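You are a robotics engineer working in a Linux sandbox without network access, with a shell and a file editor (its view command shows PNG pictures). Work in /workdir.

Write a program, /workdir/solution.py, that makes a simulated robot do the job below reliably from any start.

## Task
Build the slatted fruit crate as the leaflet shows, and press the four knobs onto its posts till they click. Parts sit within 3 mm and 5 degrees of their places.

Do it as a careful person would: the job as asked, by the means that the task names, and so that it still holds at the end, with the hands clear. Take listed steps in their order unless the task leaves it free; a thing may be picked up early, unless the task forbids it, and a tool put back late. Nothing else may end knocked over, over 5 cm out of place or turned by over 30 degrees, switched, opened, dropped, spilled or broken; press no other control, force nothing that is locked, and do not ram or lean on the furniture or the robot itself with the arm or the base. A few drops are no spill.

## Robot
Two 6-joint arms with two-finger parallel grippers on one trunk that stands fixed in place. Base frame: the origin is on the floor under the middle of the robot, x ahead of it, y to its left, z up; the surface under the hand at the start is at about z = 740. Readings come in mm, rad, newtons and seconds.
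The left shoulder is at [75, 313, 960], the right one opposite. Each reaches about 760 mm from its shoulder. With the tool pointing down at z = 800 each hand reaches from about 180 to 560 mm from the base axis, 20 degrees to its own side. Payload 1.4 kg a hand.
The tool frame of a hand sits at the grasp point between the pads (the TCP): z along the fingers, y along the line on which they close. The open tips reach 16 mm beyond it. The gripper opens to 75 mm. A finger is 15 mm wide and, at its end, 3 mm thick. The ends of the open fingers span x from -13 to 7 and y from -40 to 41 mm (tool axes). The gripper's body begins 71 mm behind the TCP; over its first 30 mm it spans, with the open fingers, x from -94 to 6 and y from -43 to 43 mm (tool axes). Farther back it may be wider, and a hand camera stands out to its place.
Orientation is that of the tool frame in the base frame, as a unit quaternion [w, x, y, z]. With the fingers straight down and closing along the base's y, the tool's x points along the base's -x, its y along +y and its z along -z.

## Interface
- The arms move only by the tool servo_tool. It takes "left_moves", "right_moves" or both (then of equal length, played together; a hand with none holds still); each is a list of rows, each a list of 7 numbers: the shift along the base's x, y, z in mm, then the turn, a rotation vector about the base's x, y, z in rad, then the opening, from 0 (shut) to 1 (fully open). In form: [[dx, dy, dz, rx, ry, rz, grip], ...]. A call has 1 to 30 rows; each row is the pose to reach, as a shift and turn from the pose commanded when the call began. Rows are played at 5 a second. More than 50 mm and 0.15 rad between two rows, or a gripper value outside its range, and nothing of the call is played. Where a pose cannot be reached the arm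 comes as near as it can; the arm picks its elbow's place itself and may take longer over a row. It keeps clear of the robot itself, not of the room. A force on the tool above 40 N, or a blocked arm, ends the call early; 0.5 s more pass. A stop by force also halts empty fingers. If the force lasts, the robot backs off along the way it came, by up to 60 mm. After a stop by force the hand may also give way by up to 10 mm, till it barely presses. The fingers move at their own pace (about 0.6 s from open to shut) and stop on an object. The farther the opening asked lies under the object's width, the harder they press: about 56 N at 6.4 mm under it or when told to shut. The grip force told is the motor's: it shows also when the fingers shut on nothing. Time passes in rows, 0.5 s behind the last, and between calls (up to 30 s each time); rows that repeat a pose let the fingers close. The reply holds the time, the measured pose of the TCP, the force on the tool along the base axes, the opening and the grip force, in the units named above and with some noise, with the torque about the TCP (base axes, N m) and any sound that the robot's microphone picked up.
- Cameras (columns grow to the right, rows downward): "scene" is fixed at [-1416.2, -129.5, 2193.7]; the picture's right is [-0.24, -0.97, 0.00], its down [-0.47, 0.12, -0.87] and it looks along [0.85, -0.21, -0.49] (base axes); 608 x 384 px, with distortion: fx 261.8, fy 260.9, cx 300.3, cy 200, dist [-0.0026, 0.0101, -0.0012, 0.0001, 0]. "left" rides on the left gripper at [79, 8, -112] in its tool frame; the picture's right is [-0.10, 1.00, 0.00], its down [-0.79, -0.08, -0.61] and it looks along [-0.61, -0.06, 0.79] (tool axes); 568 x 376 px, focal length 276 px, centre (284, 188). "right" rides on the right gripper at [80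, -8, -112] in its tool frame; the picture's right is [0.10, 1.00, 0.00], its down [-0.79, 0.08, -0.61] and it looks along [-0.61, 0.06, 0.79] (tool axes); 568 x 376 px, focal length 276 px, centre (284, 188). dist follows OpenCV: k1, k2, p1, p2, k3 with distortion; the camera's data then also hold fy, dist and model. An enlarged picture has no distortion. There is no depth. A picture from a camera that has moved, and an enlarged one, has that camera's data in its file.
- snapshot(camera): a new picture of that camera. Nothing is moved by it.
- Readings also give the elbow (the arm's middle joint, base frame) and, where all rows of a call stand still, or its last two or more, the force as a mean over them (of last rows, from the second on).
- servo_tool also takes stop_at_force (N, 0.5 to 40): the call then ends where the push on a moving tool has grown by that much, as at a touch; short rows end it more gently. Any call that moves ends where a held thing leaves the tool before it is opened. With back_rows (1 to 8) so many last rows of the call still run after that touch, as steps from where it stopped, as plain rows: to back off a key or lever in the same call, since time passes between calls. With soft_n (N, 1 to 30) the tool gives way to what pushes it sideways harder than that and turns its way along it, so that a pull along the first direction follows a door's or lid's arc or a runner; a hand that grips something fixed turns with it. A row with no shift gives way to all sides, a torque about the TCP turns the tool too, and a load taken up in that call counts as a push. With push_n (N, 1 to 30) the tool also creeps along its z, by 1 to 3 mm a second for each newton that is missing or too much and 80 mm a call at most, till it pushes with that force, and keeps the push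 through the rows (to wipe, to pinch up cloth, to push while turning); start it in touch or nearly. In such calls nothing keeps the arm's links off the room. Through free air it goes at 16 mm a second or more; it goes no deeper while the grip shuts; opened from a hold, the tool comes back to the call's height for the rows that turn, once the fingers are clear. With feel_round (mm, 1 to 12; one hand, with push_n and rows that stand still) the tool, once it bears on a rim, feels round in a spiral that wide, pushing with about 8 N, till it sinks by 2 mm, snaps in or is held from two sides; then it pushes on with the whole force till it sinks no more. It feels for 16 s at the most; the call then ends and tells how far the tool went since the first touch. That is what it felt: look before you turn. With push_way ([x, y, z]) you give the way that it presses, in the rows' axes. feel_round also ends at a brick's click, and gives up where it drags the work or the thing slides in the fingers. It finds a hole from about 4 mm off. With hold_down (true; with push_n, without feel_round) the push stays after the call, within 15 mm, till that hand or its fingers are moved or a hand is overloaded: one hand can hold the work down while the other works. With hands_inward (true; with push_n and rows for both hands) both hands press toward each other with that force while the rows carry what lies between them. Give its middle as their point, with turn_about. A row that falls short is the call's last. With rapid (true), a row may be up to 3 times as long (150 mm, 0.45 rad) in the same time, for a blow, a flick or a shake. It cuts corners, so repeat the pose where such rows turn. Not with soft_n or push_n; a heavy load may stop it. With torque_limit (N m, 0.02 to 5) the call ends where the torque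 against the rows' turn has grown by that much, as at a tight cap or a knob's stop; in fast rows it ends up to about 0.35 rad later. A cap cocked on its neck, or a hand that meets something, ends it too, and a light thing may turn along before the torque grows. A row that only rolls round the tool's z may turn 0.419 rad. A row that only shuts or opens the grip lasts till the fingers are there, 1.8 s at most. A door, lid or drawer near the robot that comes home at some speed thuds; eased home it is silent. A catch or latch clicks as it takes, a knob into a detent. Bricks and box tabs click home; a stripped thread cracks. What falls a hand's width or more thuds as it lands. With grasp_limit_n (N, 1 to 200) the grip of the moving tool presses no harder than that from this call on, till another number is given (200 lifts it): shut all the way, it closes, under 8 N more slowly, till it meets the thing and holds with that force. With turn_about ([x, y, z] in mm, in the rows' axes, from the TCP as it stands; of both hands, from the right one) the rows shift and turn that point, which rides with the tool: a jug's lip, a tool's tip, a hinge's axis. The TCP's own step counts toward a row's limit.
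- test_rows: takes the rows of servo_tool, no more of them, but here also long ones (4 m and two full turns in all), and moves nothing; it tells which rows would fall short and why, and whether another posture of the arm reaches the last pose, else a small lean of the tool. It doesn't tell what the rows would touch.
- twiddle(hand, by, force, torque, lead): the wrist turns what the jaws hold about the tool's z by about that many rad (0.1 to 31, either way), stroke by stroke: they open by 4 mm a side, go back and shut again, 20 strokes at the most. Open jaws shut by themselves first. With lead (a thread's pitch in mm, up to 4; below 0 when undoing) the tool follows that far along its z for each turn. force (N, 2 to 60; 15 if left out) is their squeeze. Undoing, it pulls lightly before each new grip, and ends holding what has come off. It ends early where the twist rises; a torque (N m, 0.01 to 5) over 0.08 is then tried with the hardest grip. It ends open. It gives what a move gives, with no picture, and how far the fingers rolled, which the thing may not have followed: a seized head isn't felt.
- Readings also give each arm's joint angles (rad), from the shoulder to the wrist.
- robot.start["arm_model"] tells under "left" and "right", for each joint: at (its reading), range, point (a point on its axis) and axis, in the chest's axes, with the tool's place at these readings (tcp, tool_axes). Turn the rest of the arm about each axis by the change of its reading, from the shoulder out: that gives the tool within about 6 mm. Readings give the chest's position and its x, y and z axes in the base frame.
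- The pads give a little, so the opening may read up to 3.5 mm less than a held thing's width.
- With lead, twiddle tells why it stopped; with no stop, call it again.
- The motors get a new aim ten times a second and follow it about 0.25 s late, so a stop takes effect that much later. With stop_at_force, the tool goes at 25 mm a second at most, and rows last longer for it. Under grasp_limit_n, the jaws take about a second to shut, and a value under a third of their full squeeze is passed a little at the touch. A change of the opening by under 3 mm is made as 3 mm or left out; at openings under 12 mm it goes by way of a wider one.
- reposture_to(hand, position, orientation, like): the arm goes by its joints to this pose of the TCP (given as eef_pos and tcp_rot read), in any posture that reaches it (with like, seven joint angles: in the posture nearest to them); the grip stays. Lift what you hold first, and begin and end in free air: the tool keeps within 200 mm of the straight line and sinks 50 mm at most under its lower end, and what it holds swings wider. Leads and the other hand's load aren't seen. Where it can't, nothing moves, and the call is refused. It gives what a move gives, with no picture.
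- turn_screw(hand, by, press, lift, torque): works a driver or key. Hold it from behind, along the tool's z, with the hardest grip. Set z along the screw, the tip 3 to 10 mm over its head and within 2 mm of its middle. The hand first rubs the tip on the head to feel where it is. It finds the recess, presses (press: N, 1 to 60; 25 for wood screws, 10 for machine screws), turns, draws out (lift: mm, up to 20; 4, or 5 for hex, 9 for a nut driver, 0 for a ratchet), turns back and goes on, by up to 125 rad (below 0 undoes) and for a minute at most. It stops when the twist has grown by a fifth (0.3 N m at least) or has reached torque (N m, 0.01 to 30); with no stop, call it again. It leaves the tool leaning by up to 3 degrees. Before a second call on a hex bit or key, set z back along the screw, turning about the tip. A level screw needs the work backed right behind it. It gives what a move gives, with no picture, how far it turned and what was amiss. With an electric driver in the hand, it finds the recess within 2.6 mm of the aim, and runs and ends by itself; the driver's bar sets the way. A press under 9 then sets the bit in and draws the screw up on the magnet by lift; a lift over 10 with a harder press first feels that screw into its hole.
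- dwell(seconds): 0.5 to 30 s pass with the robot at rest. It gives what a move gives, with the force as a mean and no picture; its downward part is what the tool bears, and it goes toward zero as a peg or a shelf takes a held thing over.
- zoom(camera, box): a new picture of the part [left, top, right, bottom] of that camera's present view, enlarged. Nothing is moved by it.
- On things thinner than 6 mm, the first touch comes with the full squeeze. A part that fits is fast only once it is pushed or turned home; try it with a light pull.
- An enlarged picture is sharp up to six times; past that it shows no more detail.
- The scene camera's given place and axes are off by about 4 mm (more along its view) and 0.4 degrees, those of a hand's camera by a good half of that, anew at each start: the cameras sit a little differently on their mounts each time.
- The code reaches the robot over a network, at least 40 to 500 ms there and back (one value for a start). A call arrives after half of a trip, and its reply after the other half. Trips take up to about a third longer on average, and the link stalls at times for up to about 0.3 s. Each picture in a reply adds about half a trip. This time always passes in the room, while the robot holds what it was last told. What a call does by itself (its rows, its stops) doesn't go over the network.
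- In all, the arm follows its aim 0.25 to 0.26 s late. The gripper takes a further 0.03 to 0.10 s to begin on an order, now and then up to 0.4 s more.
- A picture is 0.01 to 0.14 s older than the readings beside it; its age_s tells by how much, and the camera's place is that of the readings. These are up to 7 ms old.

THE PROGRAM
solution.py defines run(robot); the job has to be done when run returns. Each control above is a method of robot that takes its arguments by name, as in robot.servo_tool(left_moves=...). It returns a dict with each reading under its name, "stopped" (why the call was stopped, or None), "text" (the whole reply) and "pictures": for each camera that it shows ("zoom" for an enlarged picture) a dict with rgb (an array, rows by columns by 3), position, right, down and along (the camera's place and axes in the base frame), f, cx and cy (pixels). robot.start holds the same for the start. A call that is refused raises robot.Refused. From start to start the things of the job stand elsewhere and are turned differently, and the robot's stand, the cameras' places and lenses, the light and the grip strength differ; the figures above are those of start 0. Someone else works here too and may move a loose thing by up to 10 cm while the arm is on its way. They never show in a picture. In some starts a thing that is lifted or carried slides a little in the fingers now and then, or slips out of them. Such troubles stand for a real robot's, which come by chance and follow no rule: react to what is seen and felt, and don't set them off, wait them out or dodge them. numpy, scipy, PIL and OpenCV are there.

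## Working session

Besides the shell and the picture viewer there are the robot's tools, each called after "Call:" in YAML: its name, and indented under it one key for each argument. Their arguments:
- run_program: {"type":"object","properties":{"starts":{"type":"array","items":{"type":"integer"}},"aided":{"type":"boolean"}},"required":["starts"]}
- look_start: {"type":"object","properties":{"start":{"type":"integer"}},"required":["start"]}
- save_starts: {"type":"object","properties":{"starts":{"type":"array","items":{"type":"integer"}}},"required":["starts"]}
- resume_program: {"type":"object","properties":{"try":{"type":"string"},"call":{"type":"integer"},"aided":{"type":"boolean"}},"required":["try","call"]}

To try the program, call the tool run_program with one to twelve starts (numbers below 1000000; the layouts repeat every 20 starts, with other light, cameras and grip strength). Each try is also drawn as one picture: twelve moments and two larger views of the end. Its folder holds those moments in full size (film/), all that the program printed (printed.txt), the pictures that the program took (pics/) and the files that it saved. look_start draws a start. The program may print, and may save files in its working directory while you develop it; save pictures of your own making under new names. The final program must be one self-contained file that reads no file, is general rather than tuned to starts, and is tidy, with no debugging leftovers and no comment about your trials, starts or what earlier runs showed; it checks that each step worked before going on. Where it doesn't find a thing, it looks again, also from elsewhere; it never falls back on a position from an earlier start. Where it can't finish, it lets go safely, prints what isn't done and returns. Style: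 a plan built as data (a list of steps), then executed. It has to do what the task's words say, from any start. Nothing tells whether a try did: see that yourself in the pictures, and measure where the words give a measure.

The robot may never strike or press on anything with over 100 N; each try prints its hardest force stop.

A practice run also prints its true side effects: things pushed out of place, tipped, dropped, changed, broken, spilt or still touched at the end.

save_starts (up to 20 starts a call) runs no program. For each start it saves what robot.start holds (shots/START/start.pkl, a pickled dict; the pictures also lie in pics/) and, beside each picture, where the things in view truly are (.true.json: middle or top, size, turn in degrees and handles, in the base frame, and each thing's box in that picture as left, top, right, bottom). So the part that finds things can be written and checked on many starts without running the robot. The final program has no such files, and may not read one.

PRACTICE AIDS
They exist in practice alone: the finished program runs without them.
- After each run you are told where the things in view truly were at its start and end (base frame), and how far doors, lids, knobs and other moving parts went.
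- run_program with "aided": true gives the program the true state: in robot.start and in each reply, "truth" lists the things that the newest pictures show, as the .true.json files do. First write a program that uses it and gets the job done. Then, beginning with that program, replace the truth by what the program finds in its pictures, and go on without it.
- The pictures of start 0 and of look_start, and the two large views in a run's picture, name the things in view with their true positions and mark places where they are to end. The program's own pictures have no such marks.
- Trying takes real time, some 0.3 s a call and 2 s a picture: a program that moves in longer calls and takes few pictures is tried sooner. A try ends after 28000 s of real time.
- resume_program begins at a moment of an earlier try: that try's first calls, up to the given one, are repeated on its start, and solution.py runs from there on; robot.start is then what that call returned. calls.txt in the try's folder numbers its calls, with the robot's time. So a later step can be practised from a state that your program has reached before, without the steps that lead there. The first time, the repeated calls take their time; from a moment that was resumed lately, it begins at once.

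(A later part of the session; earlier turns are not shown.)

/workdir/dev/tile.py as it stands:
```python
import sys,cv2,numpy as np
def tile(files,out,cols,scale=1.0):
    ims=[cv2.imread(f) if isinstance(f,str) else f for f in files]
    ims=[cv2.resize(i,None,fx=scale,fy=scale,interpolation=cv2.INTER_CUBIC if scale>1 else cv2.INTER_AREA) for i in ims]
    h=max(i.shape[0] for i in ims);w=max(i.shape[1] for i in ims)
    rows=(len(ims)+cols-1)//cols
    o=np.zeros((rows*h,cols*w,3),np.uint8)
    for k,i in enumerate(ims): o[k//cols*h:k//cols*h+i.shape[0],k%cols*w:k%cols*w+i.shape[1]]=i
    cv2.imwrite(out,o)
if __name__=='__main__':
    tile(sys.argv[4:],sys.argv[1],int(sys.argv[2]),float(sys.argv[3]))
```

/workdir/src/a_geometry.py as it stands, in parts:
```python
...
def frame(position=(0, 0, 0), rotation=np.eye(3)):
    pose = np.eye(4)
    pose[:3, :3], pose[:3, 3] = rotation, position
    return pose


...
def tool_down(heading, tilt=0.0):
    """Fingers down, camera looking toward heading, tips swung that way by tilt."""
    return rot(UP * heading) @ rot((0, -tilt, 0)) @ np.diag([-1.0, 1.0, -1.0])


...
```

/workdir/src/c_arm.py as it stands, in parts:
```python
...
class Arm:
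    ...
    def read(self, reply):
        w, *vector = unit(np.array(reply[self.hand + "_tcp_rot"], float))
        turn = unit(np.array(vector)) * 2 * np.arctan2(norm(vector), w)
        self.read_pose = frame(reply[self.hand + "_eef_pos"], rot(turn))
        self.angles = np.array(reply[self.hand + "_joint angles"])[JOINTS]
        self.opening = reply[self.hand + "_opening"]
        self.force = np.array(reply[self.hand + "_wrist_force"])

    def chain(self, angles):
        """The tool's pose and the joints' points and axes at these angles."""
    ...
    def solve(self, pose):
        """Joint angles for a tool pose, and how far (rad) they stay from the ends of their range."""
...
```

```bash
cd /workdir && cat src/c_arm.py src/d_world.py
```

```text
# ---------------------------------------------------------------- arms

JOINTS = [0, 1, 3, 4, 5, 6]
# An arm's unknown errors: where it stands, its joints' zeros, their sag and
# their present play, and how its camera sits on the gripper.
STAND, ZERO, SAG, PLAY, MOUNT = slice(0, 3), slice(3, 9), slice(9, 15), slice(15, 21), slice(21, 27)
ARM_SIGMA = np.r_[1.0, 1.0, 3.0, [0.012] * 3, [0.035] * 3, [0.004] * 6, [0.004] * 3, [0.012] * 3,
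                  [2.5] * 3, [0.004] * 3]


def cross_matrices(axes):
    return np.cross(np.eye(3), axes[:, None, :])


class Arm:
    """One arm: its kinematics, its last readings and the estimate of its errors."""

    def __init__(self, hand, start):
        self.hand, self.side = hand, 1 if hand == "left" else -1
        model = start["arm_model"][hand]
        chest = frame(start["chest position"], np.array(start["chest axes"]).T)
        self.home, self.limits = np.array(model["at"])[JOINTS], np.array(model["range"])[JOINTS]
        self.points = apply(chest, np.array(model["point"])[JOINTS])
        self.axes = unit(np.array(model["axis"])[JOINTS] @ chest[:3, :3].T)
        self.crosses = cross_matrices(self.axes)
        self.home_pose = frame(start[hand + "_eef_pos"],
                               rot(rotvec(chest[:3, :3] @ np.array(model["tool_axes"]).T)))
        self.shoulder = self.points[0]
        self.mount = inv(self.home_pose) @ Picture(start["pictures"][hand]).read_pose
        self.errors, self.slot = np.zeros(len(ARM_SIGMA)), None
        self.grip, self.load = 1.0, None
        self.read(start)

    def read(self, reply):
        w, *vector = unit(np.array(reply[self.hand + "_tcp_rot"], float))
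        turn = unit(np.array(vector)) * 2 * np.arctan2(norm(vector), w)
        self.read_pose = frame(reply[self.hand + "_eef_pos"], rot(turn))
        self.angles = np.array(reply[self.hand + "_joint angles"])[JOINTS]
        self.opening = reply[self.hand + "_opening"]
        self.force = np.array(reply[self.hand + "_wrist_force"])

    def chain(self, angles):
        """The tool's pose and the joints' points and axes at these angles."""
        turn = (angles - self.home)[:, None, None]
        turns = np.eye(3) + np.sin(turn) * self.crosses + (1 - np.cos(turn)) * self.crosses @ self.crosses
        rotation, shift = np.eye(3), np.zeros(3)
        points, axes = np.empty((6, 3)), np.empty((6, 3))
        for i in range(6):
            points[i], axes[i] = rotation @ self.points[i] + shift, rotation @ self.axes[i]
            rotation = rotation @ turns[i]
            shift = points[i] - rotation @ self.points[i]
        return frame(shift, rotation) @ self.home_pose, points, axes

    def solve(self, pose):
        """Joint angles for a tool pose, and how far (rad) they stay from the ends of their range."""
        wrist = pose[:3, 3] - 150 * pose[:3, 2] - self.shoulder
        bearing = np.arctan2(wrist[1], wrist[0]) * self.axes[0, 2]
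        angles = np.array([bearing, 0.5, 1.4, 1.0, np.pi / 2, 0.0])
        for _ in range(25):
            reached, points, axes = self.chain(angles)
            miss = difference(pose, reached) * (1, 1, 1, 200, 200, 200)
            if norm(miss) < 0.05:
                room = np.minimum(angles - self.limits[:, 0], self.limits[:, 1] - angles)
                return angles, min(room.min(), room[2] / 3)
            jacobian = np.vstack([np.cross(axes, reached[:3, 3] - points).T, 200 * axes.T])
            step = np.linalg.solve(jacobian.T @ jacobian + 30 * np.eye(6), jacobian.T @ miss)
            angles = np.clip(angles + step * min(1, 0.6 / np.abs(step).max()), *self.limits.T)
        return angles, -1.0

    def moments(self, angles):
        """Each joint's load by gravity, in arbitrary units near 1."""
        pose, points, axes = self.chain(angles)
        masses = [(2, points[2], 1.0), (3, points[3], 0.8), (6, apply(pose, (-44, 0, -100)), 1.0)]
        return sum(weight * (np.cross(place - points, -UP) * axes).sum(1) * (np.arange(6) < last)
                   for last, place, weight in masses) / np.array([1, 800, 400, 150, 100, 100])

    def correction(self, angles):
        """Takes a pose that is read at these angles to where it truly is."""
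        errors = self.errors
        true = angles + errors[ZERO] + errors[SAG] * self.moments(angles) + errors[PLAY]
        return frame(errors[STAND]) @ self.chain(true)[0] @ inv(self.chain(angles)[0])

    def tool(self):
        return self.correction(self.angles) @ self.read_pose

    def camera_in_tool(self):
        return displaced(self.mount, self.errors[MOUNT])

    def camera(self):
        return self.tool() @ self.camera_in_tool()

    def jacobian(self, of_camera):
        """Twists of the tool, or of its camera, per unit of each error."""
        _, points, axes = self.chain(self.angles)
        joints = np.vstack([np.cross(points, axes).T, axes.T])
        mount = twists(self.tool()[:3, :3], self.camera()[:3, 3]) * of_camera
        return np.hstack([np.eye(6, 3), joints, joints * self.moments(self.angles), joints, mount])


# ---------------------------------------------------------------- the model of the table

Edges = namedtuple("Edges", "owner point normal inside outside trust colour outline weight")


def resting(shift, turn):
    """Uncertainty of a part that lies flat."""
    return np.array([shift, shift, 0.05, 2e-4, 2e-4, turn])


class World:
    """Kalman filter over the arms' errors and the parts' poses, fed by edges in pictures."""

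    def __init__(self, arms):
        self.arms, self.parts = arms, []
        self.cov = np.zeros((0, 0))
        for arm in arms:
            arm.slot = self._grow(ARM_SIGMA)

    def _grow(self, sigma):
        n = len(self.cov)
        self.cov = np.pad(self.cov, (0, len(sigma)))
        self.cov[n:, n:] = np.diag(np.square(sigma))
        return np.arange(n, n + len(sigma))

    def add(self, part, sigma):
        if part.slot is None:
            part.slot = self._grow(sigma)
        if part not in self.parts:
            self.parts.append(part)
        self.cov[part.slot], self.cov[:, part.slot] = 0, 0
        self.loosen(part, sigma)

    def loosen(self, part, sigma):
        self.cov[part.slot, part.slot] += np.square(sigma)

    def attach(self, part, parent, pose, sigma):
        part.parent, part.pose = parent, pose
        self.add(part, sigma)

    def arm_moved(self, arm, travel):
        """A joint that has turned sits anew in its play."""
        kept = np.exp(-np.abs(travel) / 0.05 - norm(travel) / 0.5)
        index = arm.slot[PLAY]
        arm.errors[PLAY] *= kept
        self.cov[index] *= kept[:, None]
        self.cov[:, index] *= kept
        self.cov[index, index] += ARM_SIGMA[PLAY] ** 2 * (1.01 - kept ** 2)

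    def parent_pose(self, part):
        if part.parent is None:
            return np.eye(4)
        return part.parent.tool() if part.parent in self.arms else self.pose(part.parent)

    def pose(self, part):
        return self.parent_pose(part) @ part.pose

    def jacobian(self, thing, of_camera=False):
        """Twists of a part, a tool or a camera per unit of each unknown."""
        result = np.zeros((6, len(self.cov)))
        if thing in self.arms:
            result[:, thing.slot] = thing.jacobian(of_camera)
        elif thing is not None:
            result = self.jacobian(thing.parent)
            result[:, thing.slot] = twists(self.parent_pose(thing)[:3, :3], self.pose(thing)[:3, 3])
        return result

    def doubt(self, a, b, point):
        """Covariance of where a point of a lies relative to b."""
        twist = self.jacobian(a) - self.jacobian(b)
        motion = twist[:3] + np.cross(twist[3:].T, point).T
        return motion @ self.cov @ motion.T

    def shift(self, step):
        for arm in self.arms:
            arm.errors = arm.errors + step[arm.slot]
        for part in self.parts:
            part.pose = displaced(part.pose, step[part.slot])

    def save(self):
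        return self.cov.copy(), [arm.errors.copy() for arm in self.arms], [(p, p.pose) for p in self.parts]

    def restore(self, saved):
        cov, errors, poses = saved
        self.cov = cov.copy()
        for arm, values in zip(self.arms, errors):
            arm.errors = values.copy()
        for part, pose in poses:
            part.pose = pose

    # -- what a camera should see

    def cast(self, camera, rays):
        """For rays in the camera's frame: distance, part number, colour and shade of what they meet."""
        distance, owner = np.full(len(rays), np.inf), np.full(len(rays), -1)
        colour, shade = np.zeros(len(rays), int), np.tile(SHADES[BACKGROUND], (len(rays), 1))
        for number, part in enumerate(self.parts):
            pose = self.pose(part)
            view = inv(pose) @ camera
            local = rays @ view[:3, :3].T
            for solid in part.solids:
                reach, face = solid.hit(view[:3, 3], local)
                nearer = reach < distance
                distance[nearer], owner[nearer], colour[nearer] = reach[nearer], number, solid.colour
                dimming = 0.5 * (1 - solid.normals[face[nearer]] @ pose[2, :3])
                shade[nearer] = SHADES[solid.colour] - dimming[:, None] * UP
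        return distance, owner, colour, shade

    def blind(self, arm, picture):
        """Masks of what the grippers hide: of all parts, and of the part in the hand."""
        scale = picture.f / 276
        tool, own = inv(arm.camera_in_tool()), gripper_solids(arm.opening)
        hidden = picture.cover(own, tool, 8 * scale)
        other = self.arms[1 - self.arms.index(arm)]
        hidden |= picture.cover(gripper_solids(other.opening) + [WRIST], inv(arm.camera()) @ other.tool(), 14 * scale)
        return hidden, picture.cover(own[:1], tool, 2 * scale)

    def edges(self, arm, picture, blind):
        """The model's edge points that this picture should show."""
        camera = arm.camera()
        found = []
        for number, part in enumerate(self.parts):
            view = inv(camera) @ self.pose(part)
            eye = inv(view)[:3, 3]
            groups = []
            for solid in part.solids:
                facing = (solid.normals @ eye > solid.offsets)[solid.faces]
                show = (facing[:, 0] != facing[:, 1]) | (facing.all(1) & solid.sharp)
                groups.append((solid.points[show], solid.steps[show], solid.centre, solid.colour))
            if len(part.rims) and not isinstance(part.parent, Part):
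                rims = part.rims[(eye[2] - part.rims[:, 0, 2]) * np.sign(part.rims[:, 0, 2]) > 0.25 * norm(eye)]
                groups.append((rims[:, 0], rims[:, 1], None, part.colour))
            for points, steps, centre, colour in groups:
                at = apply(view, points)
                pixels = picture.project(at)
                step = picture.project(apply(view, points + steps)) - pixels
                normal = unit(step[:, ::-1] * (1, -1))
                if centre is None:
                    toward = picture.project(apply(view, points * UP + part.holes[(points[:, 0] > 0) * 1])) - pixels
                else:
                    toward = pixels - picture.project(apply(view, points + 0.02 * (centre - points)))
                normal *= np.where((normal * toward).sum(1) < 0, -1, 1)[:, None]
                stride = np.maximum(1, (3.5 // np.maximum(norm(step), 0.3)).astype(int))
                keep = (at[:, 2] > 30) & picture.contains(pixels, 4) & (np.arange(len(points)) % stride == 0)
                keep[keep] = ~blind[part.parent is arm][tuple(pixels[keep].astype(int).T[::-1])]
                same = np.ones(keep.sum(), int)
                found.append((number * same, points[keep], at[keep], normal[keep], colour * same,
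                              (norm(step) * stride)[keep], same * (centre is None)))
        owner, point, at, normal, colour, length, is_rim = (np.concatenate(c) for c in zip(*found))
        pixels, n = picture.project(at), len(owner)
        probes = np.vstack([pixels - 1.5 * normal, pixels + 1.5 * normal])
        distance, met, met_colour, shade = self.cast(camera, picture.rays(probes))
        behind = distance[n:] > norm(at) - 0.04 * norm(at)
        keep = (met[:n] == owner) & (met_colour[:n] == colour) & (np.abs(distance[:n] - norm(at)) < 0.05 * norm(at))
        inside, outside, beyond = shade[:n], shade[n:], met_colour[n:]
        outside[is_rim > 0] -= (0, 0, 0.8)
        alike = (beyond == colour) & (norm(outside - inside) < 0.1) & (distance[n:] > norm(at) + 5)
        outside[alike] -= (0, 0, 0.3)
        trust = np.where((beyond == BACKGROUND)[:, None], (1, 1, 0.0), (1, 1, 0.4))
        if arm.load is not None:
            fingers = picture.cover(gripper_solids(arm.opening)[1:], inv(arm.camera_in_tool()), 2)
            by_finger = fingers[tuple(probes[n:].astype(int).T[::-1])]
            outside[by_finger], trust[by_finger], alike[by_finger] = SHADES[BLACK], (1, 1, 0.1), False
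            keep &= ~by_finger | (arm.load.kind != "knob")
        keep &= behind & (((outside - inside) ** 2 * trust).sum(1) > 0.02)
        outline = np.maximum(beyond, WOOD + (beyond > 0) * 1) != np.maximum(colour, BROWN)
        weight = np.minimum(length / 10, 1.0) * np.where(alike, 0.4, 1.0)
        return Edges(*(c[keep] for c in (owner, point, normal, inside, outside, trust, colour, outline, weight)))

    def linearise(self, arm, picture, edges):
        """The edge points' pixels and depths, and how the pixels move per unit of each unknown."""
        camera, own = arm.camera(), self.jacobian(arm, of_camera=True)
        at, motion = np.zeros((len(edges.owner), 3)), np.zeros((len(edges.owner), 3, len(self.cov)))
        for number in np.unique(edges.owner):
            part, rows = self.parts[number], edges.owner == number
            points = apply(self.pose(part), edges.point[rows])
            twist = self.jacobian(part) - own
            at[rows] = apply(inv(camera), points)
            motion[rows] = camera[:3, :3].T @ (twist[:3] - cross_matrices(points) @ twist[3:])
        slopes = at[:, :2, None] / at[:, 2:, None]
        return picture.project(at), at[:, 2], (motion[:, :2] - slopes * motion[:, 2:]) * picture.f / at[:, 2:, None]

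    # -- fitting

    def _search(self, arm, picture, blind):
        """A random search over the uncertain unknowns, which brings the outlines near the real ones."""
        edges = self.edges(arm, picture, blind)
        edges = Edges(*(c[edges.outline][::1 + edges.outline.sum() // 400] for c in edges))
        if len(edges.owner) < 20:
            return np.zeros(len(self.cov))
        pixels, _, motion = self.linearise(arm, picture, edges)
        root = np.linalg.cholesky(self.cov)
        modes, sizes, mixes = np.linalg.svd(motion.reshape(-1, len(root)) @ root, full_matrices=False)
        count = min(8, (sizes / np.sqrt(len(pixels)) > 1.0).sum())
        if count == 0:
            return np.zeros(len(self.cov))
        modes = (modes[:, :count] * sizes[:count]).T
        random, seen = np.random.default_rng(0), (~blind[0]).astype(np.float32)
        best = np.zeros(count)
        trials = random.normal(size=(3000, count)) * 1.3
        for blur in (4.0, 4.0, 2.5, 2.5, 1.5):
            maps = [cv2.GaussianBlur(m * seen, (0, 0), blur) for m in picture.maps]
            maps = np.stack(maps) / (cv2.GaussianBlur(seen, (0, 0), blur) + 0.02)
            trials[0] = best
            moved = pixels + (trials @ modes).reshape(len(trials), -1, 2)
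            score = -1.0 * (trials ** 2).sum(1)
            for sign in (1, -1):
                probes = np.clip(moved - sign * blur * edges.normal, 0, picture.size - 1).astype(int)
                score += sign * maps[edges.colour, probes[..., 1], probes[..., 0]].sum(1)
            elite = trials[np.argsort(-score)[:30]]
            best = elite[0]
            steps = np.minimum(0.6, 0.6 * blur * np.sqrt(len(pixels)) / sizes[:count])
            trials = elite[random.integers(30, size=1000)] + random.normal(size=(1000, count)) * steps
        return root @ mixes[:count].T @ best

    def fit(self, arm, picture):
        """Fits the model to a picture. Gives each part's visible edge length and the share of it that was found."""
        blind = self.blind(arm, picture)
        prior, scale = np.linalg.inv(self.cov), picture.f / 276
        moved = self._search(arm, picture, blind)
        self.shift(moved)
        cov = self.cov
        for limit in (8.0, 5.0, 3.0, 2.0):
            edges = self.edges(arm, picture, blind)
            if len(edges.owner) < 10:
                self.shift(-moved)
                return {}
            pixels, depth, motion = self.linearise(arm, picture, edges)
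            rows = (motion * edges.normal[:, :, None]).sum(1)
            spread = np.sqrt((rows @ self.cov * rows).sum(1))
            reach = np.clip(1.5 + 2.5 * spread, 2.0, limit * np.sqrt(scale))
            offset, quality = picture.find_edges(edges, pixels, reach)
            noise = np.hypot(0.35, 0.15 * picture.f / depth)
            step = np.zeros(len(cov))
            for width in (1.0, 0.6, 0.4, 0.3):
                inlier = 1 / (1 + ((offset - rows @ step) / np.maximum(1.6 * noise, width * reach)) ** 2) ** 2
                weight = edges.weight * inlier * np.clip(2.5 * quality - 0.5, 0, 1) / noise ** 2
                information = prior + rows.T * weight @ rows
                step = np.linalg.solve(information, rows.T @ (weight * offset) - prior @ moved)
            self.shift(step)
            moved = moved + step
        cov = np.linalg.inv(information)
        self.cov = (cov + cov.T) / 2
        good = (quality > 0.3) & (np.abs(offset - rows @ step) < 2.5 * noise + 0.3)
        length = edges.weight * 10 * depth / picture.f * np.where(edges.outline, 1.0, 0.4)
        self.trace = edges, pixels + (rows @ step)[:, None] * edges.normal, offset - rows @ step, quality, good  # DEV
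        return {self.parts[k]: (length[edges.owner == k].sum(),
                                np.average(good[edges.owner == k], weights=length[edges.owner == k]))
                for k in np.unique(edges.owner)}
```

```bash
cd /workdir && cat dev/lib.py dev/base0.py dev/fit1.py dev/layouts.py; cat solution.py
```

```text
import glob,pickle,json,sys,time
sys.path.insert(0,'/workdir/dev')
from tile import tile
for f in sorted(glob.glob('/workdir/src/[a-y]_*.py')): exec(compile(open(f).read(),f,'exec'))
np.set_printoptions(precision=2,suppress=True,linewidth=220)
def truth_parts(s):
    th={}
    for c in ['scene','left','right']:
        for t in json.load(open(f'/workdir/shots/{s%20}/pics/000_{c}.true.json'))['things']: th[(t['name'],tuple(t['centre']))]=t
    out=[]
    for t in th.values():
        n=t['name']; c=t['centre']; y=np.radians(t['yaw'])
        if 'crate' in n: p=Part('crate',WOOD,flat(c[0],c[1],740,y))
        elif 'knob' in n: p=Part('knob',BROWN,flat(*c,0))
        else: p=Part(n.split()[0],{'plain':WOOD,'red':RED,'green':GREEN}[n.split()[1]],flat(*c,y))
        out.append(p)
    return out
def draw_trace(rgb,trace,s=2):
    im=cv2.resize(np.ascontiguousarray(rgb[:,:,::-1]),None,fx=s,fy=s,interpolation=cv2.INTER_CUBIC)
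    if trace is None: return im
    e,px,res,q,good=trace
    for p,g,qq in zip(px,good,q):
        cv2.circle(im,(int(p[0]*s*4-2),int(p[1]*s*4-2)),3,(0,255,255) if g else (255,0,255) if qq>0.3 else (255,100,0),-1,cv2.LINE_AA,2)
    return im
import numpy as np, pickle
from scipy.spatial.transform import Rotation as Rot
np.set_printoptions(precision=2,suppress=True,linewidth=200)
def rv(v): return Rot.from_rotvec(v).as_matrix()
DOWN=np.diag([-1.,1,-1])
def tool(yaw,tilt=0): return rv([0,0,yaw])@rv([0,-tilt,0])@DOWN
def pose(r,h):
    q=r[h+'_tcp_rot']; return np.array(r[h+'_eef_pos']),Rot.from_quat([*q[1:],q[0]]).as_matrix()
class B:
    def __init__(s,robot): s.robot=robot; s.r=robot.start; s.log=[]; s.g={'left':1,'right':1}
    def go(s,h,p,R,g=None,step=35,**kw):
        if g is not None: s.g[h]=g
        p0,R0=pose(s.r,h); d=np.array(p)-p0; w=Rot.from_matrix(R@R0.T).as_rotvec()
        n=int(max(np.linalg.norm(d)/step,np.linalg.norm(w)/0.1))+1
        s.r=s.robot.servo_tool(**{h+'_moves':[[*(d*t),*(w*t),s.g[h]] for t in np.linspace(1/n,1,n)]},**kw)
        return s.r
    def pic(s,h,box=None,at=None,w=190):
        if at is not None:
            c=s.last[h]; d=np.array(at)-c['position']; z=d@c['along']
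            u=c['cx']+c['f']*(d@c['right'])/z; v=c['cy']+c['f']*(d@c['down'])/z
            hh=w*376/568; l=int(np.clip(u-w/2,0,568-w)); t=int(np.clip(v-hh/2,0,376-hh)); box=[l,t,l+w,t+int(hh)]
        if box is None:
            r=s.robot.snapshot(camera=h); p=r['pictures'][h]; s.last=getattr(s,'last',{}); s.last[h]=p
        else:
            r=s.robot.zoom(camera=h,box=box); p=r['pictures']['zoom']
        s.log.append(dict(h=h,pic=p,box=box,r={k:v for k,v in s.r.items() if k!='pictures'}))
        return p
    def save(s): pickle.dump(s.log,open('log.pkl','wb'))
exec(open('/workdir/dev/lib.py').read())
s=int(sys.argv[1]); log=pickle.load(open(f'runs/007_start{s}/log.pkl','rb'))
start=log[0]['start']; arms=[Arm(h,start) for h in HANDS]; W=World(arms)
for p in truth_parts(s): W.add(p,resting(0.4,0.006 if p.kind!='knob' else 1e-3))
out=[];ims=[]
for i,e in enumerate(log[1:]):
    arm=arms[HANDS.index(e['h'])]
    for a in arms:
        old=a.angles; a.read(e['r'])
        if a is arm: W.arm_moved(a,a.angles-old)
    pic=Picture(e['pic'])
    arm.read_pose=pic.read_pose@inv(arm.mount)
    before=arm.camera(); t=time.time(); sup=W.fit(arm,pic); t=time.time()-t
    d=difference(arm.camera(),before); d2=difference(arm.camera(),pic.read_pose)
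    tot=sum(v[0] for v in sup.values()); g=sum(v[0]*v[1] for v in sup.values())/tot
    print(i,e['h'][0],'%.1fs'%t,'sup %.2f'%g,'innov',d[:3].round(1),np.degrees(d[3:]).round(1),'err',d2[:3].round(1),np.degrees(d2[3:]).round(1),e.get('cmd','')) if len(sys.argv)>2 else 0
    out.append(dict(h=e['h'],q=arm.angles,read=pic.read_pose,cam=arm.camera(),sup=g,cmd=e.get('cmd'),goal=e.get('goal'),tool=arm.read_pose,force=arm.force))
    if i in (0,5,38,45): ims.append(draw_trace(e['pic']['rgb'],W.trace,1.6))
pickle.dump(out,open(f'dev/cams{s}.pkl','wb'))
tile(ims,'dev/t.png',2)
for a in arms: print(a.errors[STAND],np.degrees(a.errors[ZERO]),np.degrees(a.errors[SAG]),a.errors[MOUNT][:3],np.degrees(a.errors[MOUNT][3:]))
import json,glob,numpy as np,cv2,pickle
tiles=[]
for s in range(20):
    th={}
    for c in ['scene','left','right']:
        for t in json.load(open(f'shots/{s}/pics/000_{c}.true.json'))['things']:
            th[(t['name'],tuple(t['centre']))]=t
    d=pickle.load(open(f'shots/{s}/start.pkl','rb'))
    im=np.full((260,480,3),255,np.uint8)
    P=lambda x,y:(int(240-y*0.33),int(280-x*0.33))
    for t in th.values():
        c=t['centre'];L,W,_=t['size'];a=np.radians(t['yaw'])
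        u=np.array([np.cos(a),np.sin(a)]);v=np.array([-u[1],u[0]])
        pts=np.array([P(*(np.array(c[:2])+i*u*L/2+j*v*W/2)) for i,j in[(1,1),(1,-1),(-1,-1),(-1,1)]])
        n=t['name'];col=(0,0,255) if 'red' in n else (0,160,0) if 'green' in n else (0,100,150) if 'knob' in n else (255,0,0) if 'short' in n else (0,0,0)
        cv2.polylines(im,[pts],True,col,1)
    for h in['left','right']:
        p=d[h+'_eef_pos'];cv2.circle(im,P(p[0],p[1]),3,(255,0,255),-1)
    cv2.putText(im,str(s),(5,20),0,0.6,(0,0,0))
    cv2.rectangle(im,(0,0),(479,259),(128,128,128))
    tiles.append(im)
    names=[t['name'] for t in th.values()]
    cr=[t for t in th.values() if 'crate' in t['name']]
    print(s,len(th),{n:names.count(n) for n in sorted(set(names))},cr[0]['centre'],cr[0]['size'],cr[0]['yaw'],cr[0]['foot_top_z'],set(tuple(t['size']) for t in th.values()))
cv2.imwrite('dev/layouts.png',np.vstack([np.hstack(tiles[i*4:i*4+4]) for i in range(5)]))
import numpy as np, pickle
from scipy.spatial.transform import Rotation as Rot
np.set_printoptions(precision=2,suppress=True,linewidth=200)
def rv(v): return Rot.from_rotvec(v).as_matrix()
DOWN=np.diag([-1.,1,-1])
def tool(yaw,tilt=0): return rv([0,0,yaw])@rv([0,-tilt,0])@DOWN
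def pose(r,h):
    q=r[h+'_tcp_rot']; return np.array(r[h+'_eef_pos']),Rot.from_quat([*q[1:],q[0]]).as_matrix()
class B:
    def __init__(s,robot): s.robot=robot; s.r=robot.start; s.log=[]; s.g={'left':1,'right':1}
    def go(s,h,p,R,g=None,step=35,**kw):
        if g is not None: s.g[h]=g
        p0,R0=pose(s.r,h); d=np.array(p)-p0; w=Rot.from_matrix(R@R0.T).as_rotvec()
        n=int(max(np.linalg.norm(d)/step,np.linalg.norm(w)/0.1))+1
        s.r=s.robot.servo_tool(**{h+'_moves':[[*(d*t),*(w*t),s.g[h]] for t in np.linspace(1/n,1,n)]},**kw)
        return s.r
    def pic(s,h,box=None,at=None,w=190):
        if at is not None:
            c=s.last[h]; d=np.array(at)-c['position']; z=d@c['along']
            u=c['cx']+c['f']*(d@c['right'])/z; v=c['cy']+c['f']*(d@c['down'])/z
            hh=w*376/568; l=int(np.clip(u-w/2,0,568-w)); t=int(np.clip(v-hh/2,0,376-hh)); box=[l,t,l+w,t+int(hh)]
        if box is None:
            r=s.robot.snapshot(camera=h); p=r['pictures'][h]; s.last=getattr(s,'last',{}); s.last[h]=p
        else:
            r=s.robot.zoom(camera=h,box=box); p=r['pictures']['zoom']
        s.log.append(dict(h=h,pic=p,box=box,r={k:v for k,v in s.r.items() if k!='pictures'}))
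        return p
    def save(s): pickle.dump(s.log,open('log.pkl','wb'))
def run(robot):
    b=B(robot); rng=np.random.default_rng(1)
    b.log.append(dict(start=robot.start))
    t=[x for x in robot.start['truth'] if 'crate' in x['name']] if isinstance(robot.start['truth'],list) else [x for x in robot.start['truth']['things'] if 'crate' in x['name']]
    c=np.array(t[0]['centre'])*[1,1,0]; a=np.radians(t[0]['yaw']); u=np.array([np.cos(a),np.sin(a),0]); v=np.array([-u[1],u[0],0])
    for h,s,poses in [('right',-1,[([430,-200,930],0,0),([400,-60,930],-.6,0),([400,-330,930],.7,0),([300,-200,900],0,.3)]),('left',1,[([380,-20,930],-1,.1),([330,0,880],-.9,.45),([430,60,930],-1.4,.0)])]:
        o='left' if s<0 else 'right'
        b.go(o,[250,-s*480,1000],tool(0,0.1))
        b.go(h,[300,s*200,1000],tool(0,0.2),g=0)
        for p,yaw,tilt in poses:
            b.go(h,p,tool(yaw,tilt)); b.pic(h)
            for box in ([0,0,284,188],[284,0,568,188],[0,120,284,308],[284,120,568,308]): b.pic(h,box)
            for i in(-1,1):
                for j in(-1,1):
                    P=c+i*115*u+j*80*v+[0,0,873]; cam=b.last[h]; d=P-cam['position']; z=d@cam['along']; x=276*(d@cam['right'])/z; y=276*(d@cam['down'])/z
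                    if z>0 and abs(x)<250 and -160<y<90 and abs(x)>(y+50)*.8: b.pic(h,at=P,w=110)
        b.go(h,[300,s*200,1000],tool(0,0.2),g=0)
    b.save()
```

View /workdir/dev/layouts.png

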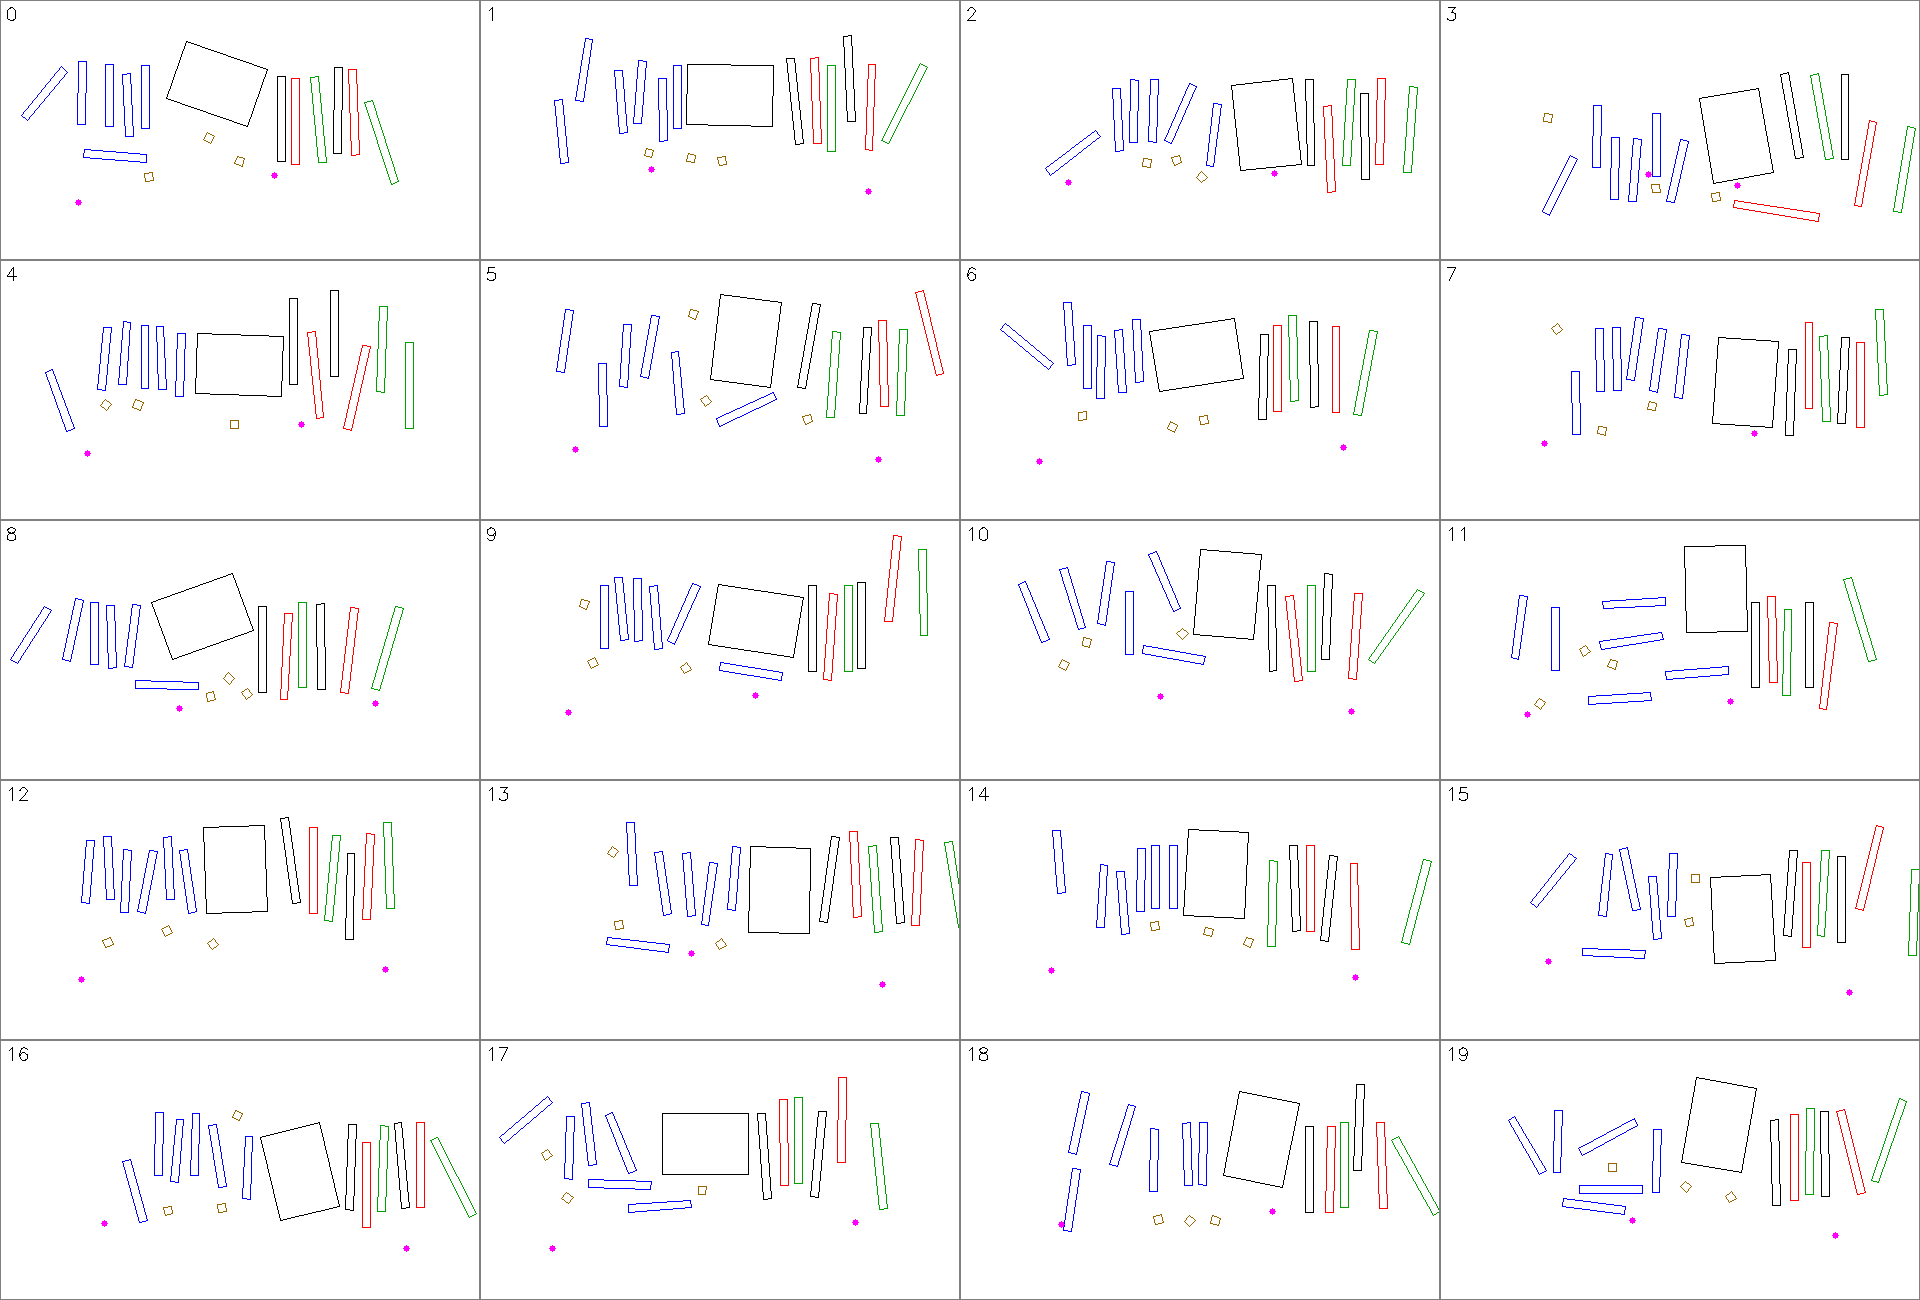

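View /workdir/dev/t.png

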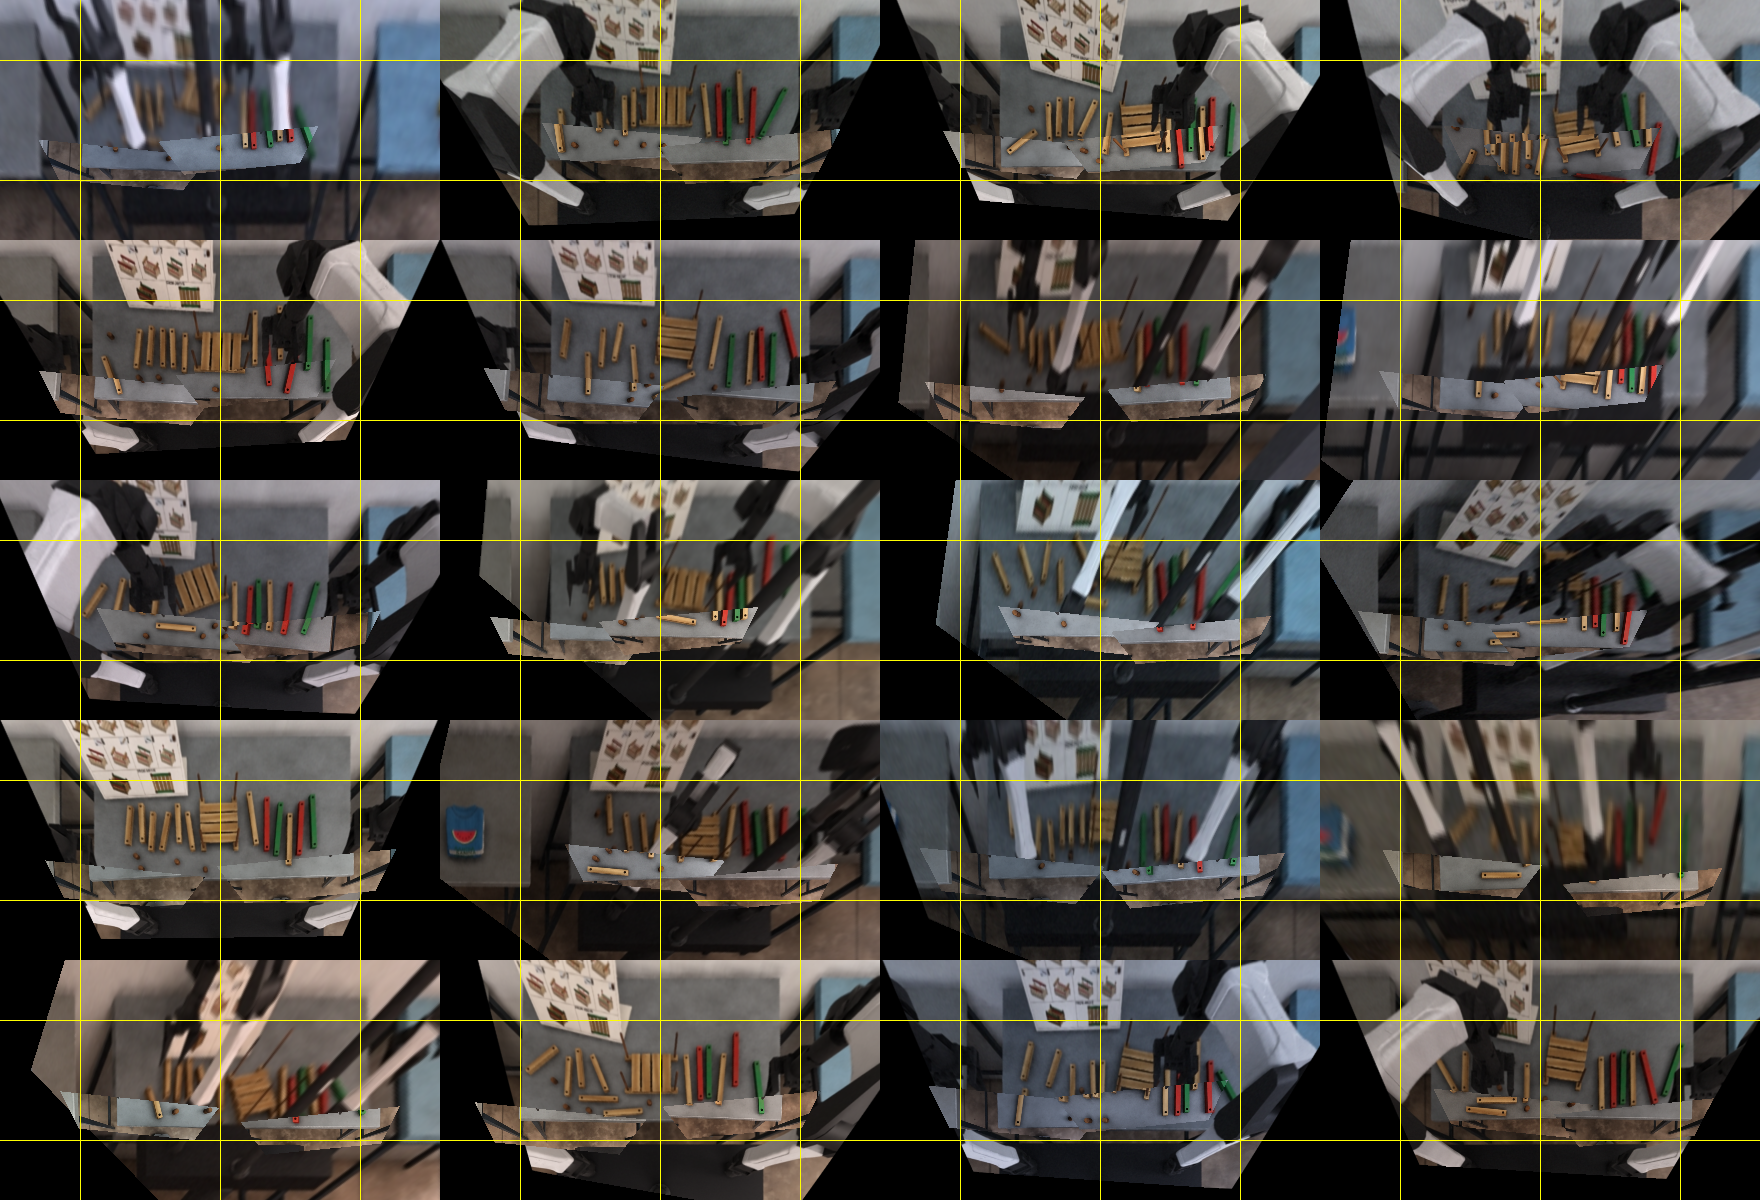

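```bash
cd /workdir && python3 dev/layouts.py | cut -c1-10,130-200; cat dev/kin.py; cat dev/tile.py; cat shots/0/pics/000_scene.true.json | head -c 1500
```

```text
0 16 {'cor[594.0, 69.0, 809.0] [260.0, 184.0, 139.0] -109.0 [740.0, 879.0] {(190.
1 16 {'cor[560.0, -30.0, 809.0] [260.0, 184.0, 139.0] 89.0 [740.0, 879.0] {(190.0
2 16 {'cor[471.0, -201.0, 809.0] [260.0, 184.0, 139.0] -174.0 [740.0, 879.0] {(19
3 16 {'cor[437.0, -171.0, 809.0] [260.0, 184.0, 139.0] 10.0 [740.0, 879.0] {(190.
4 16 {'cor[530.0, 2.0, 809.0] [260.0, 184.0, 139.0] -92.0 [740.0, 879.0] {(190.0,
5 16 {'cor[603.0, -78.0, 809.0] [260.0, 184.0, 139.0] -7.0 [740.0, 879.0] {(190.0
6 16 {'cor[560.0, 10.0, 809.0] [260.0, 184.0, 139.0] -81.0 [740.0, 879.0] {(190.0
7 16 {'cor[477.0, -198.0, 809.0] [260.0, 184.0, 139.0] 176.0 [740.0, 879.0] {(190
8 16 {'cor[556.0, 114.0, 809.0] [260.0, 184.0, 139.0] 110.0 [740.0, 879.0] {(190.
9 16 {'cor[543.0, -109.0, 809.0] [260.0, 184.0, 139.0] -99.0 [740.0, 879.0] {(190
10 16 {'co [623.0, -83.0, 809.0] [260.0, 184.0, 139.0] 175.0 [740.0, 879.0] {(190
11 16 {'co [640.0, -109.0, 809.0] [260.0, 184.0, 139.0] 1.0 [740.0, 879.0] {(190.
12 16 {'co [578.0, 14.0, 809.0] [260.0, 184.0, 139.0] 2.0 [740.0, 879.0] {(190.0,
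13 16 {'co [514.0, -181.0, 809.0] [260.0, 184.0, 139.0] -1.0 [740.0, 879.0] {(190
14 16 {'co [563.0, -49.0, 809.0] [260.0, 184.0, 139.0] -3.0 [740.0, 879.0] {(190.
15 15 {'co [427.0, -190.0, 809.0] [260.0, 184.0, 139.0] 3.0 [740.0, 879.0] {(190.
16 16 {'co [449.0, -182.0, 809.0] [260.0, 184.0, 139.0] 14.0 [740.0, 879.0] {(190
17 16 {'co [534.0, 45.0, 809.0] [260.0, 184.0, 139.0] -90.0 [740.0, 879.0] {(190.
18 16 {'co [547.0, -186.0, 809.0] [260.0, 184.0, 139.0] 169.0 [740.0, 879.0] {(19
19 16 {'co [590.0, -118.0, 809.0] [260.0, 184.0, 139.0] 170.0 [740.0, 879.0] {(19
import numpy as np, pickle
from scipy.spatial.transform import Rotation as Rot
from scipy.optimize import least_squares
def rv(v): return Rot.from_rotvec(v).as_matrix()
class Kin:
    def __init__(s,start,h):
        m=start['arm_model'][h]; s.m=m
        s.idx=[0,1,3,4,5,6]
        s.at=np.array(m['at'])[s.idx]; s.rng=np.array(m['range'])[s.idx]
        C=np.array(start['chest axes']).T; c=np.array(start['chest position'])
        s.pt=np.array(m['point'])[s.idx]@C.T+c; s.ax=np.array(m['axis'])[s.idx]@C.T
        s.ax/=np.linalg.norm(s.ax,axis=1)[:,None]
        s.p=C@np.array(m['tcp'])+c; s.R=C@np.array(m['tool_axes']).T
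        s.R=Rot.from_matrix(s.R).as_matrix()
    def fk(s,q):
        R=np.eye(3);t=np.zeros(3)
        for i in range(6):
            Ri=rv(s.ax[i]*(q[i]-s.at[i])); t=t+R@(s.pt[i]-Ri@s.pt[i]); R=R@Ri
        return R@s.p+t,R@s.R
    def ik(s,p,R,q0=None):
        q0=s.at if q0 is None else q0
        def f(q):
            a,B=s.fk(q); return np.r_[a-p,200*Rot.from_matrix(B@R.T).as_rotvec()]
        r=least_squares(f,np.clip(q0,s.rng[:,0]+1e-3,s.rng[:,1]-1e-3),bounds=(s.rng[:,0],s.rng[:,1]),max_nfev=40)
        return r.x,np.linalg.norm(r.fun)
DOWN=np.diag([-1.,1,-1])
def tool(yaw,tilt=0): return rv([0,0,yaw])@rv([0,-tilt,0])@DOWN
if __name__=='__main__':
    np.set_printoptions(precision=2,suppress=True,linewidth=200)
    d=pickle.load(open('shots/0/start.pkl','rb'))
    for h in ['left','right']:
        k=Kin(d,h); print(k.fk(k.at), k.fk(np.zeros(6)))
    k=Kin(d,'right')
    print(k.fk(np.array([0,0,np.pi/2,np.pi/2,np.pi/2,0])))
    for z in [750,800,900,950,1050]:
      for tilt in [-.4,0,.3,.5,.8,1.2]:
        ok=[r for r in range(100,800,10) if k.ik(np.array([60+r,-300,z]),tool(0,tilt),np.array([0,.5,1.5,1.,1.57,0]))[1]<1]
        print(z,tilt,ok[:1],ok[-1:])
    for s in range(20):
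        d=pickle.load(open(f'shots/{s}/start.pkl','rb')); print(d['arm_model']['left']['point'][0],d['chest position'],d['scene'] if 'scene' in d else d['pictures']['scene']['position'],d['pictures']['left']['f'],d['pictures']['right']['f'],d['pictures']['left']['rgb'].shape, list(d['pictures']['left'].keys())[7:])
import sys,cv2,numpy as np
def tile(files,out,cols,scale=1.0):
    ims=[cv2.imread(f) if isinstance(f,str) else f for f in files]
    ims=[cv2.resize(i,None,fx=scale,fy=scale,interpolation=cv2.INTER_CUBIC if scale>1 else cv2.INTER_AREA) for i in ims]
    h=max(i.shape[0] for i in ims);w=max(i.shape[1] for i in ims)
    rows=(len(ims)+cols-1)//cols
    o=np.zeros((rows*h,cols*w,3),np.uint8)
    for k,i in enumerate(ims): o[k//cols*h:k//cols*h+i.shape[0],k%cols*w:k%cols*w+i.shape[1]]=i
    cv2.imwrite(out,o)
if __name__=='__main__':
    tile(sys.argv[4:],sys.argv[1],int(sys.argv[2]),float(sys.argv[3]))
{"time_s": 0.0, "things": [{"name": "crate floor", "centre": [594.0, 69.0, 809.0], "size": [260.0, 184.0, 139.0], "yaw": -109.0, "tilt": 0, "foot_top_z": [740.0, 879.0], "box": [205, 219, 241, 245]}, {"name": "short plain slat", "centre": [376.0, 378.0, 749.0], "size": [190.0, 24.0, 18.0], "yaw": -95.0, "tilt": 0, "foot_top_z": [740.0, 758.0], "box": [172, 255, 197, 261]}, {"name": "short plain slat", "centre": [555.0, 287.0, 749.0], "size": [190.0, 24.0, 18.0], "yaw": 0.0, "tilt": 0, "foot_top_z": [740.0, 758.0], "box": [196, 236, 201, 251]}, {"name": "long plain slat", "centre": [513.0, -297.0, 749.0], "size": [260.0, 24.0, 18.0], "yaw": -1.0, "tilt": 0, "foot_top_z": [740.0, 758.0]}, {"name": "long plain slat", "centre": [488.0, -127.0, 749.0], "size": [260.0, 24.0, 18.0], "yaw": 0.0, "tilt": 0, "foot_top_z": [740.0, 758.0], "box": [244, 231, 249, 251]}, {"name":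 "short plain slat", "centre": [529.0, 340.0, 749.0], "size": [190.0, 24.0, 18.0], "yaw": 3.0, "tilt": 0, "foot_top_z": [740.0, 758.0], "box": [189, 238, 194, 254]}, {"name": "short plain slat", "centre": [559.0, 396.0, 749.0], "size": [190.0, 24.0, 18.0], "yaw": 0.0, "tilt": 0, "foot_top_z": [740.0, 758.0], "box": [183, 237, 188, 252]}, {"name": "long red slat", "centre": [481.0, -169.0, 749.0], "size": [260.0, 24.0, 18.0], "yaw": 0.0, "tilt": 0, "foot_top_z": [740.0, 758.0], "box": [249, 231, 254, 251]}, {"name": "long red slat", "centre": [509.0, -346.0, 749.0], "size": [260.0, 24.0, 18.0], "yaw": 2.0, "tilt": 0
```

```bash
cd /workdir && cat > dev/k2.py <<'E'
exec(open('/workdir/dev/lib.py').read())
for s in (0,1,7):
  d=pickle.load(open(f'shots/{s}/start.pkl','rb'))
  for h in HANDS:
    a=Arm(h,d); P,pts,ax=a.chain(np.array([0,0,np.pi/2,np.pi/2,np.pi/2,0]))
    if s==0: print(a.limits.T); print(P); print(np.c_[pts,ax])
    else: print(pts[0],P[:3,3])
t=time.time()
for i in range(100): r=a.solve(frame((450,-100,900),tool_down(1.0,0.2)))
print(r,(time.time()-t)*10,'ms')
E
python3 dev/k2.py; cat dev/table_extent.py; tail -30 runs/006_start0/calls.txt | cut -c1-200 | head -12
```

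```text
[[-2.58 -1.54  0.03 -1.54  0.03 -2.06]
 [ 3.02  2.06  3.05  1.54  3.11  2.06]]
[[  -1.     -0.      0.    281.03]
 [  -0.      1.     -0.    299.97]
 [  -0.     -0.     -1.   1043.69]
 [   0.      0.      0.      1.  ]]
[[  59.9   299.9   919.      0.      0.     -1.  ]
 [  79.89  299.94  959.9     0.      1.      0.  ]
 [  79.86  299.85 1223.85    0.      1.     -0.  ]
 [ 324.91  299.83 1283.97    0.      1.     -0.  ]
 [ 364.38  299.89 1209.97    1.     -0.      0.  ]
 [ 324.9   299.85 1174.67   -0.      0.      1.  ]]
[[-2.58 -1.54  0.03 -1.54  0.03 -2.06]
 [ 3.02  2.06  3.05  1.54  3.11  2.06]]
[[  -1.      0.     -0.    281.13]
 [   0.      1.     -0.   -299.99]
 [   0.     -0.     -1.   1043.56]
 [   0.      0.      0.      1.  ]]
[[  59.9  -300.1   919.      0.      0.      1.  ]
 [  79.93 -300.1   959.9     0.      1.      0.  ]
 [  79.97 -300.06 1223.88    0.      1.      0.  ]
 [ 324.9  -300.06 1283.84    0.      1.      0.  ]
 [ 364.39 -300.13 1209.89   -1.      0.      0.  ]
 [ 324.9  -300.15 1174.54   -0.     -0.     -1.  ]]
[ 59.68 299.92 919.1 ] [ 280.87  300.21 1043.78]
[  59.92 -300.08  919.1 ] [ 280.94 -299.75 1043.72]
[ 60.2 300.  919. ] [ 281.09  300.15 1043.85]
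[  60.2 -300.   919. ] [ 280.94 -299.92 1043.54]
(array([ 0.49,  0.67,  1.24,  1.07,  1.47, -0.51]), np.float64(0.4002301395328214)) 0.38248777389526367 ms
exec(open('/workdir/dev/lib.py').read())
ims=[]
for s in range(20):
    d=pickle.load(open(f'shots/{s}/start.pkl','rb')); xs,ys=np.meshgrid(np.arange(1100,-100,-5.),np.arange(1100,-1100,-5.),indexing='ij'); o=np.zeros((*xs.shape,3),np.uint8)
    for h in ['scene','left','right']:
        c=d['pictures'][h]; p=Picture(c); X=apply(inv(p.read_pose),np.dstack([xs,ys,0*xs+740])); u=p.project(X); m=p.contains(u)&(X[...,2]>0)
        if h!='scene': m&=(u[...,1]<150)
        o[m]=lookup(p.rgb,u)[m][:,::-1]
    for x in(200,800): cv2.line(o,(0,(1100-x)//5),(440,(1100-x)//5),(0,255,255))
    for y in(-700,0,700): cv2.line(o,((1100-y)//5,0),((1100-y)//5,240),(0,255,255))
    ims.append(o)
tile(ims,'dev/t.png',4)
1 2.9 s servo_tool
2 6.2 s servo_tool
3 8.4 s servo_tool
4 8.7 s snapshot
5 9.1 s zoom
6 13.2 s servo_tool
7 13.5 s snapshot
8 13.9 s zoom
9 18.3 s servo_tool
10 18.6 s snapshot
11 20.3 s servo_tool
12 20.5 s snapshot
```

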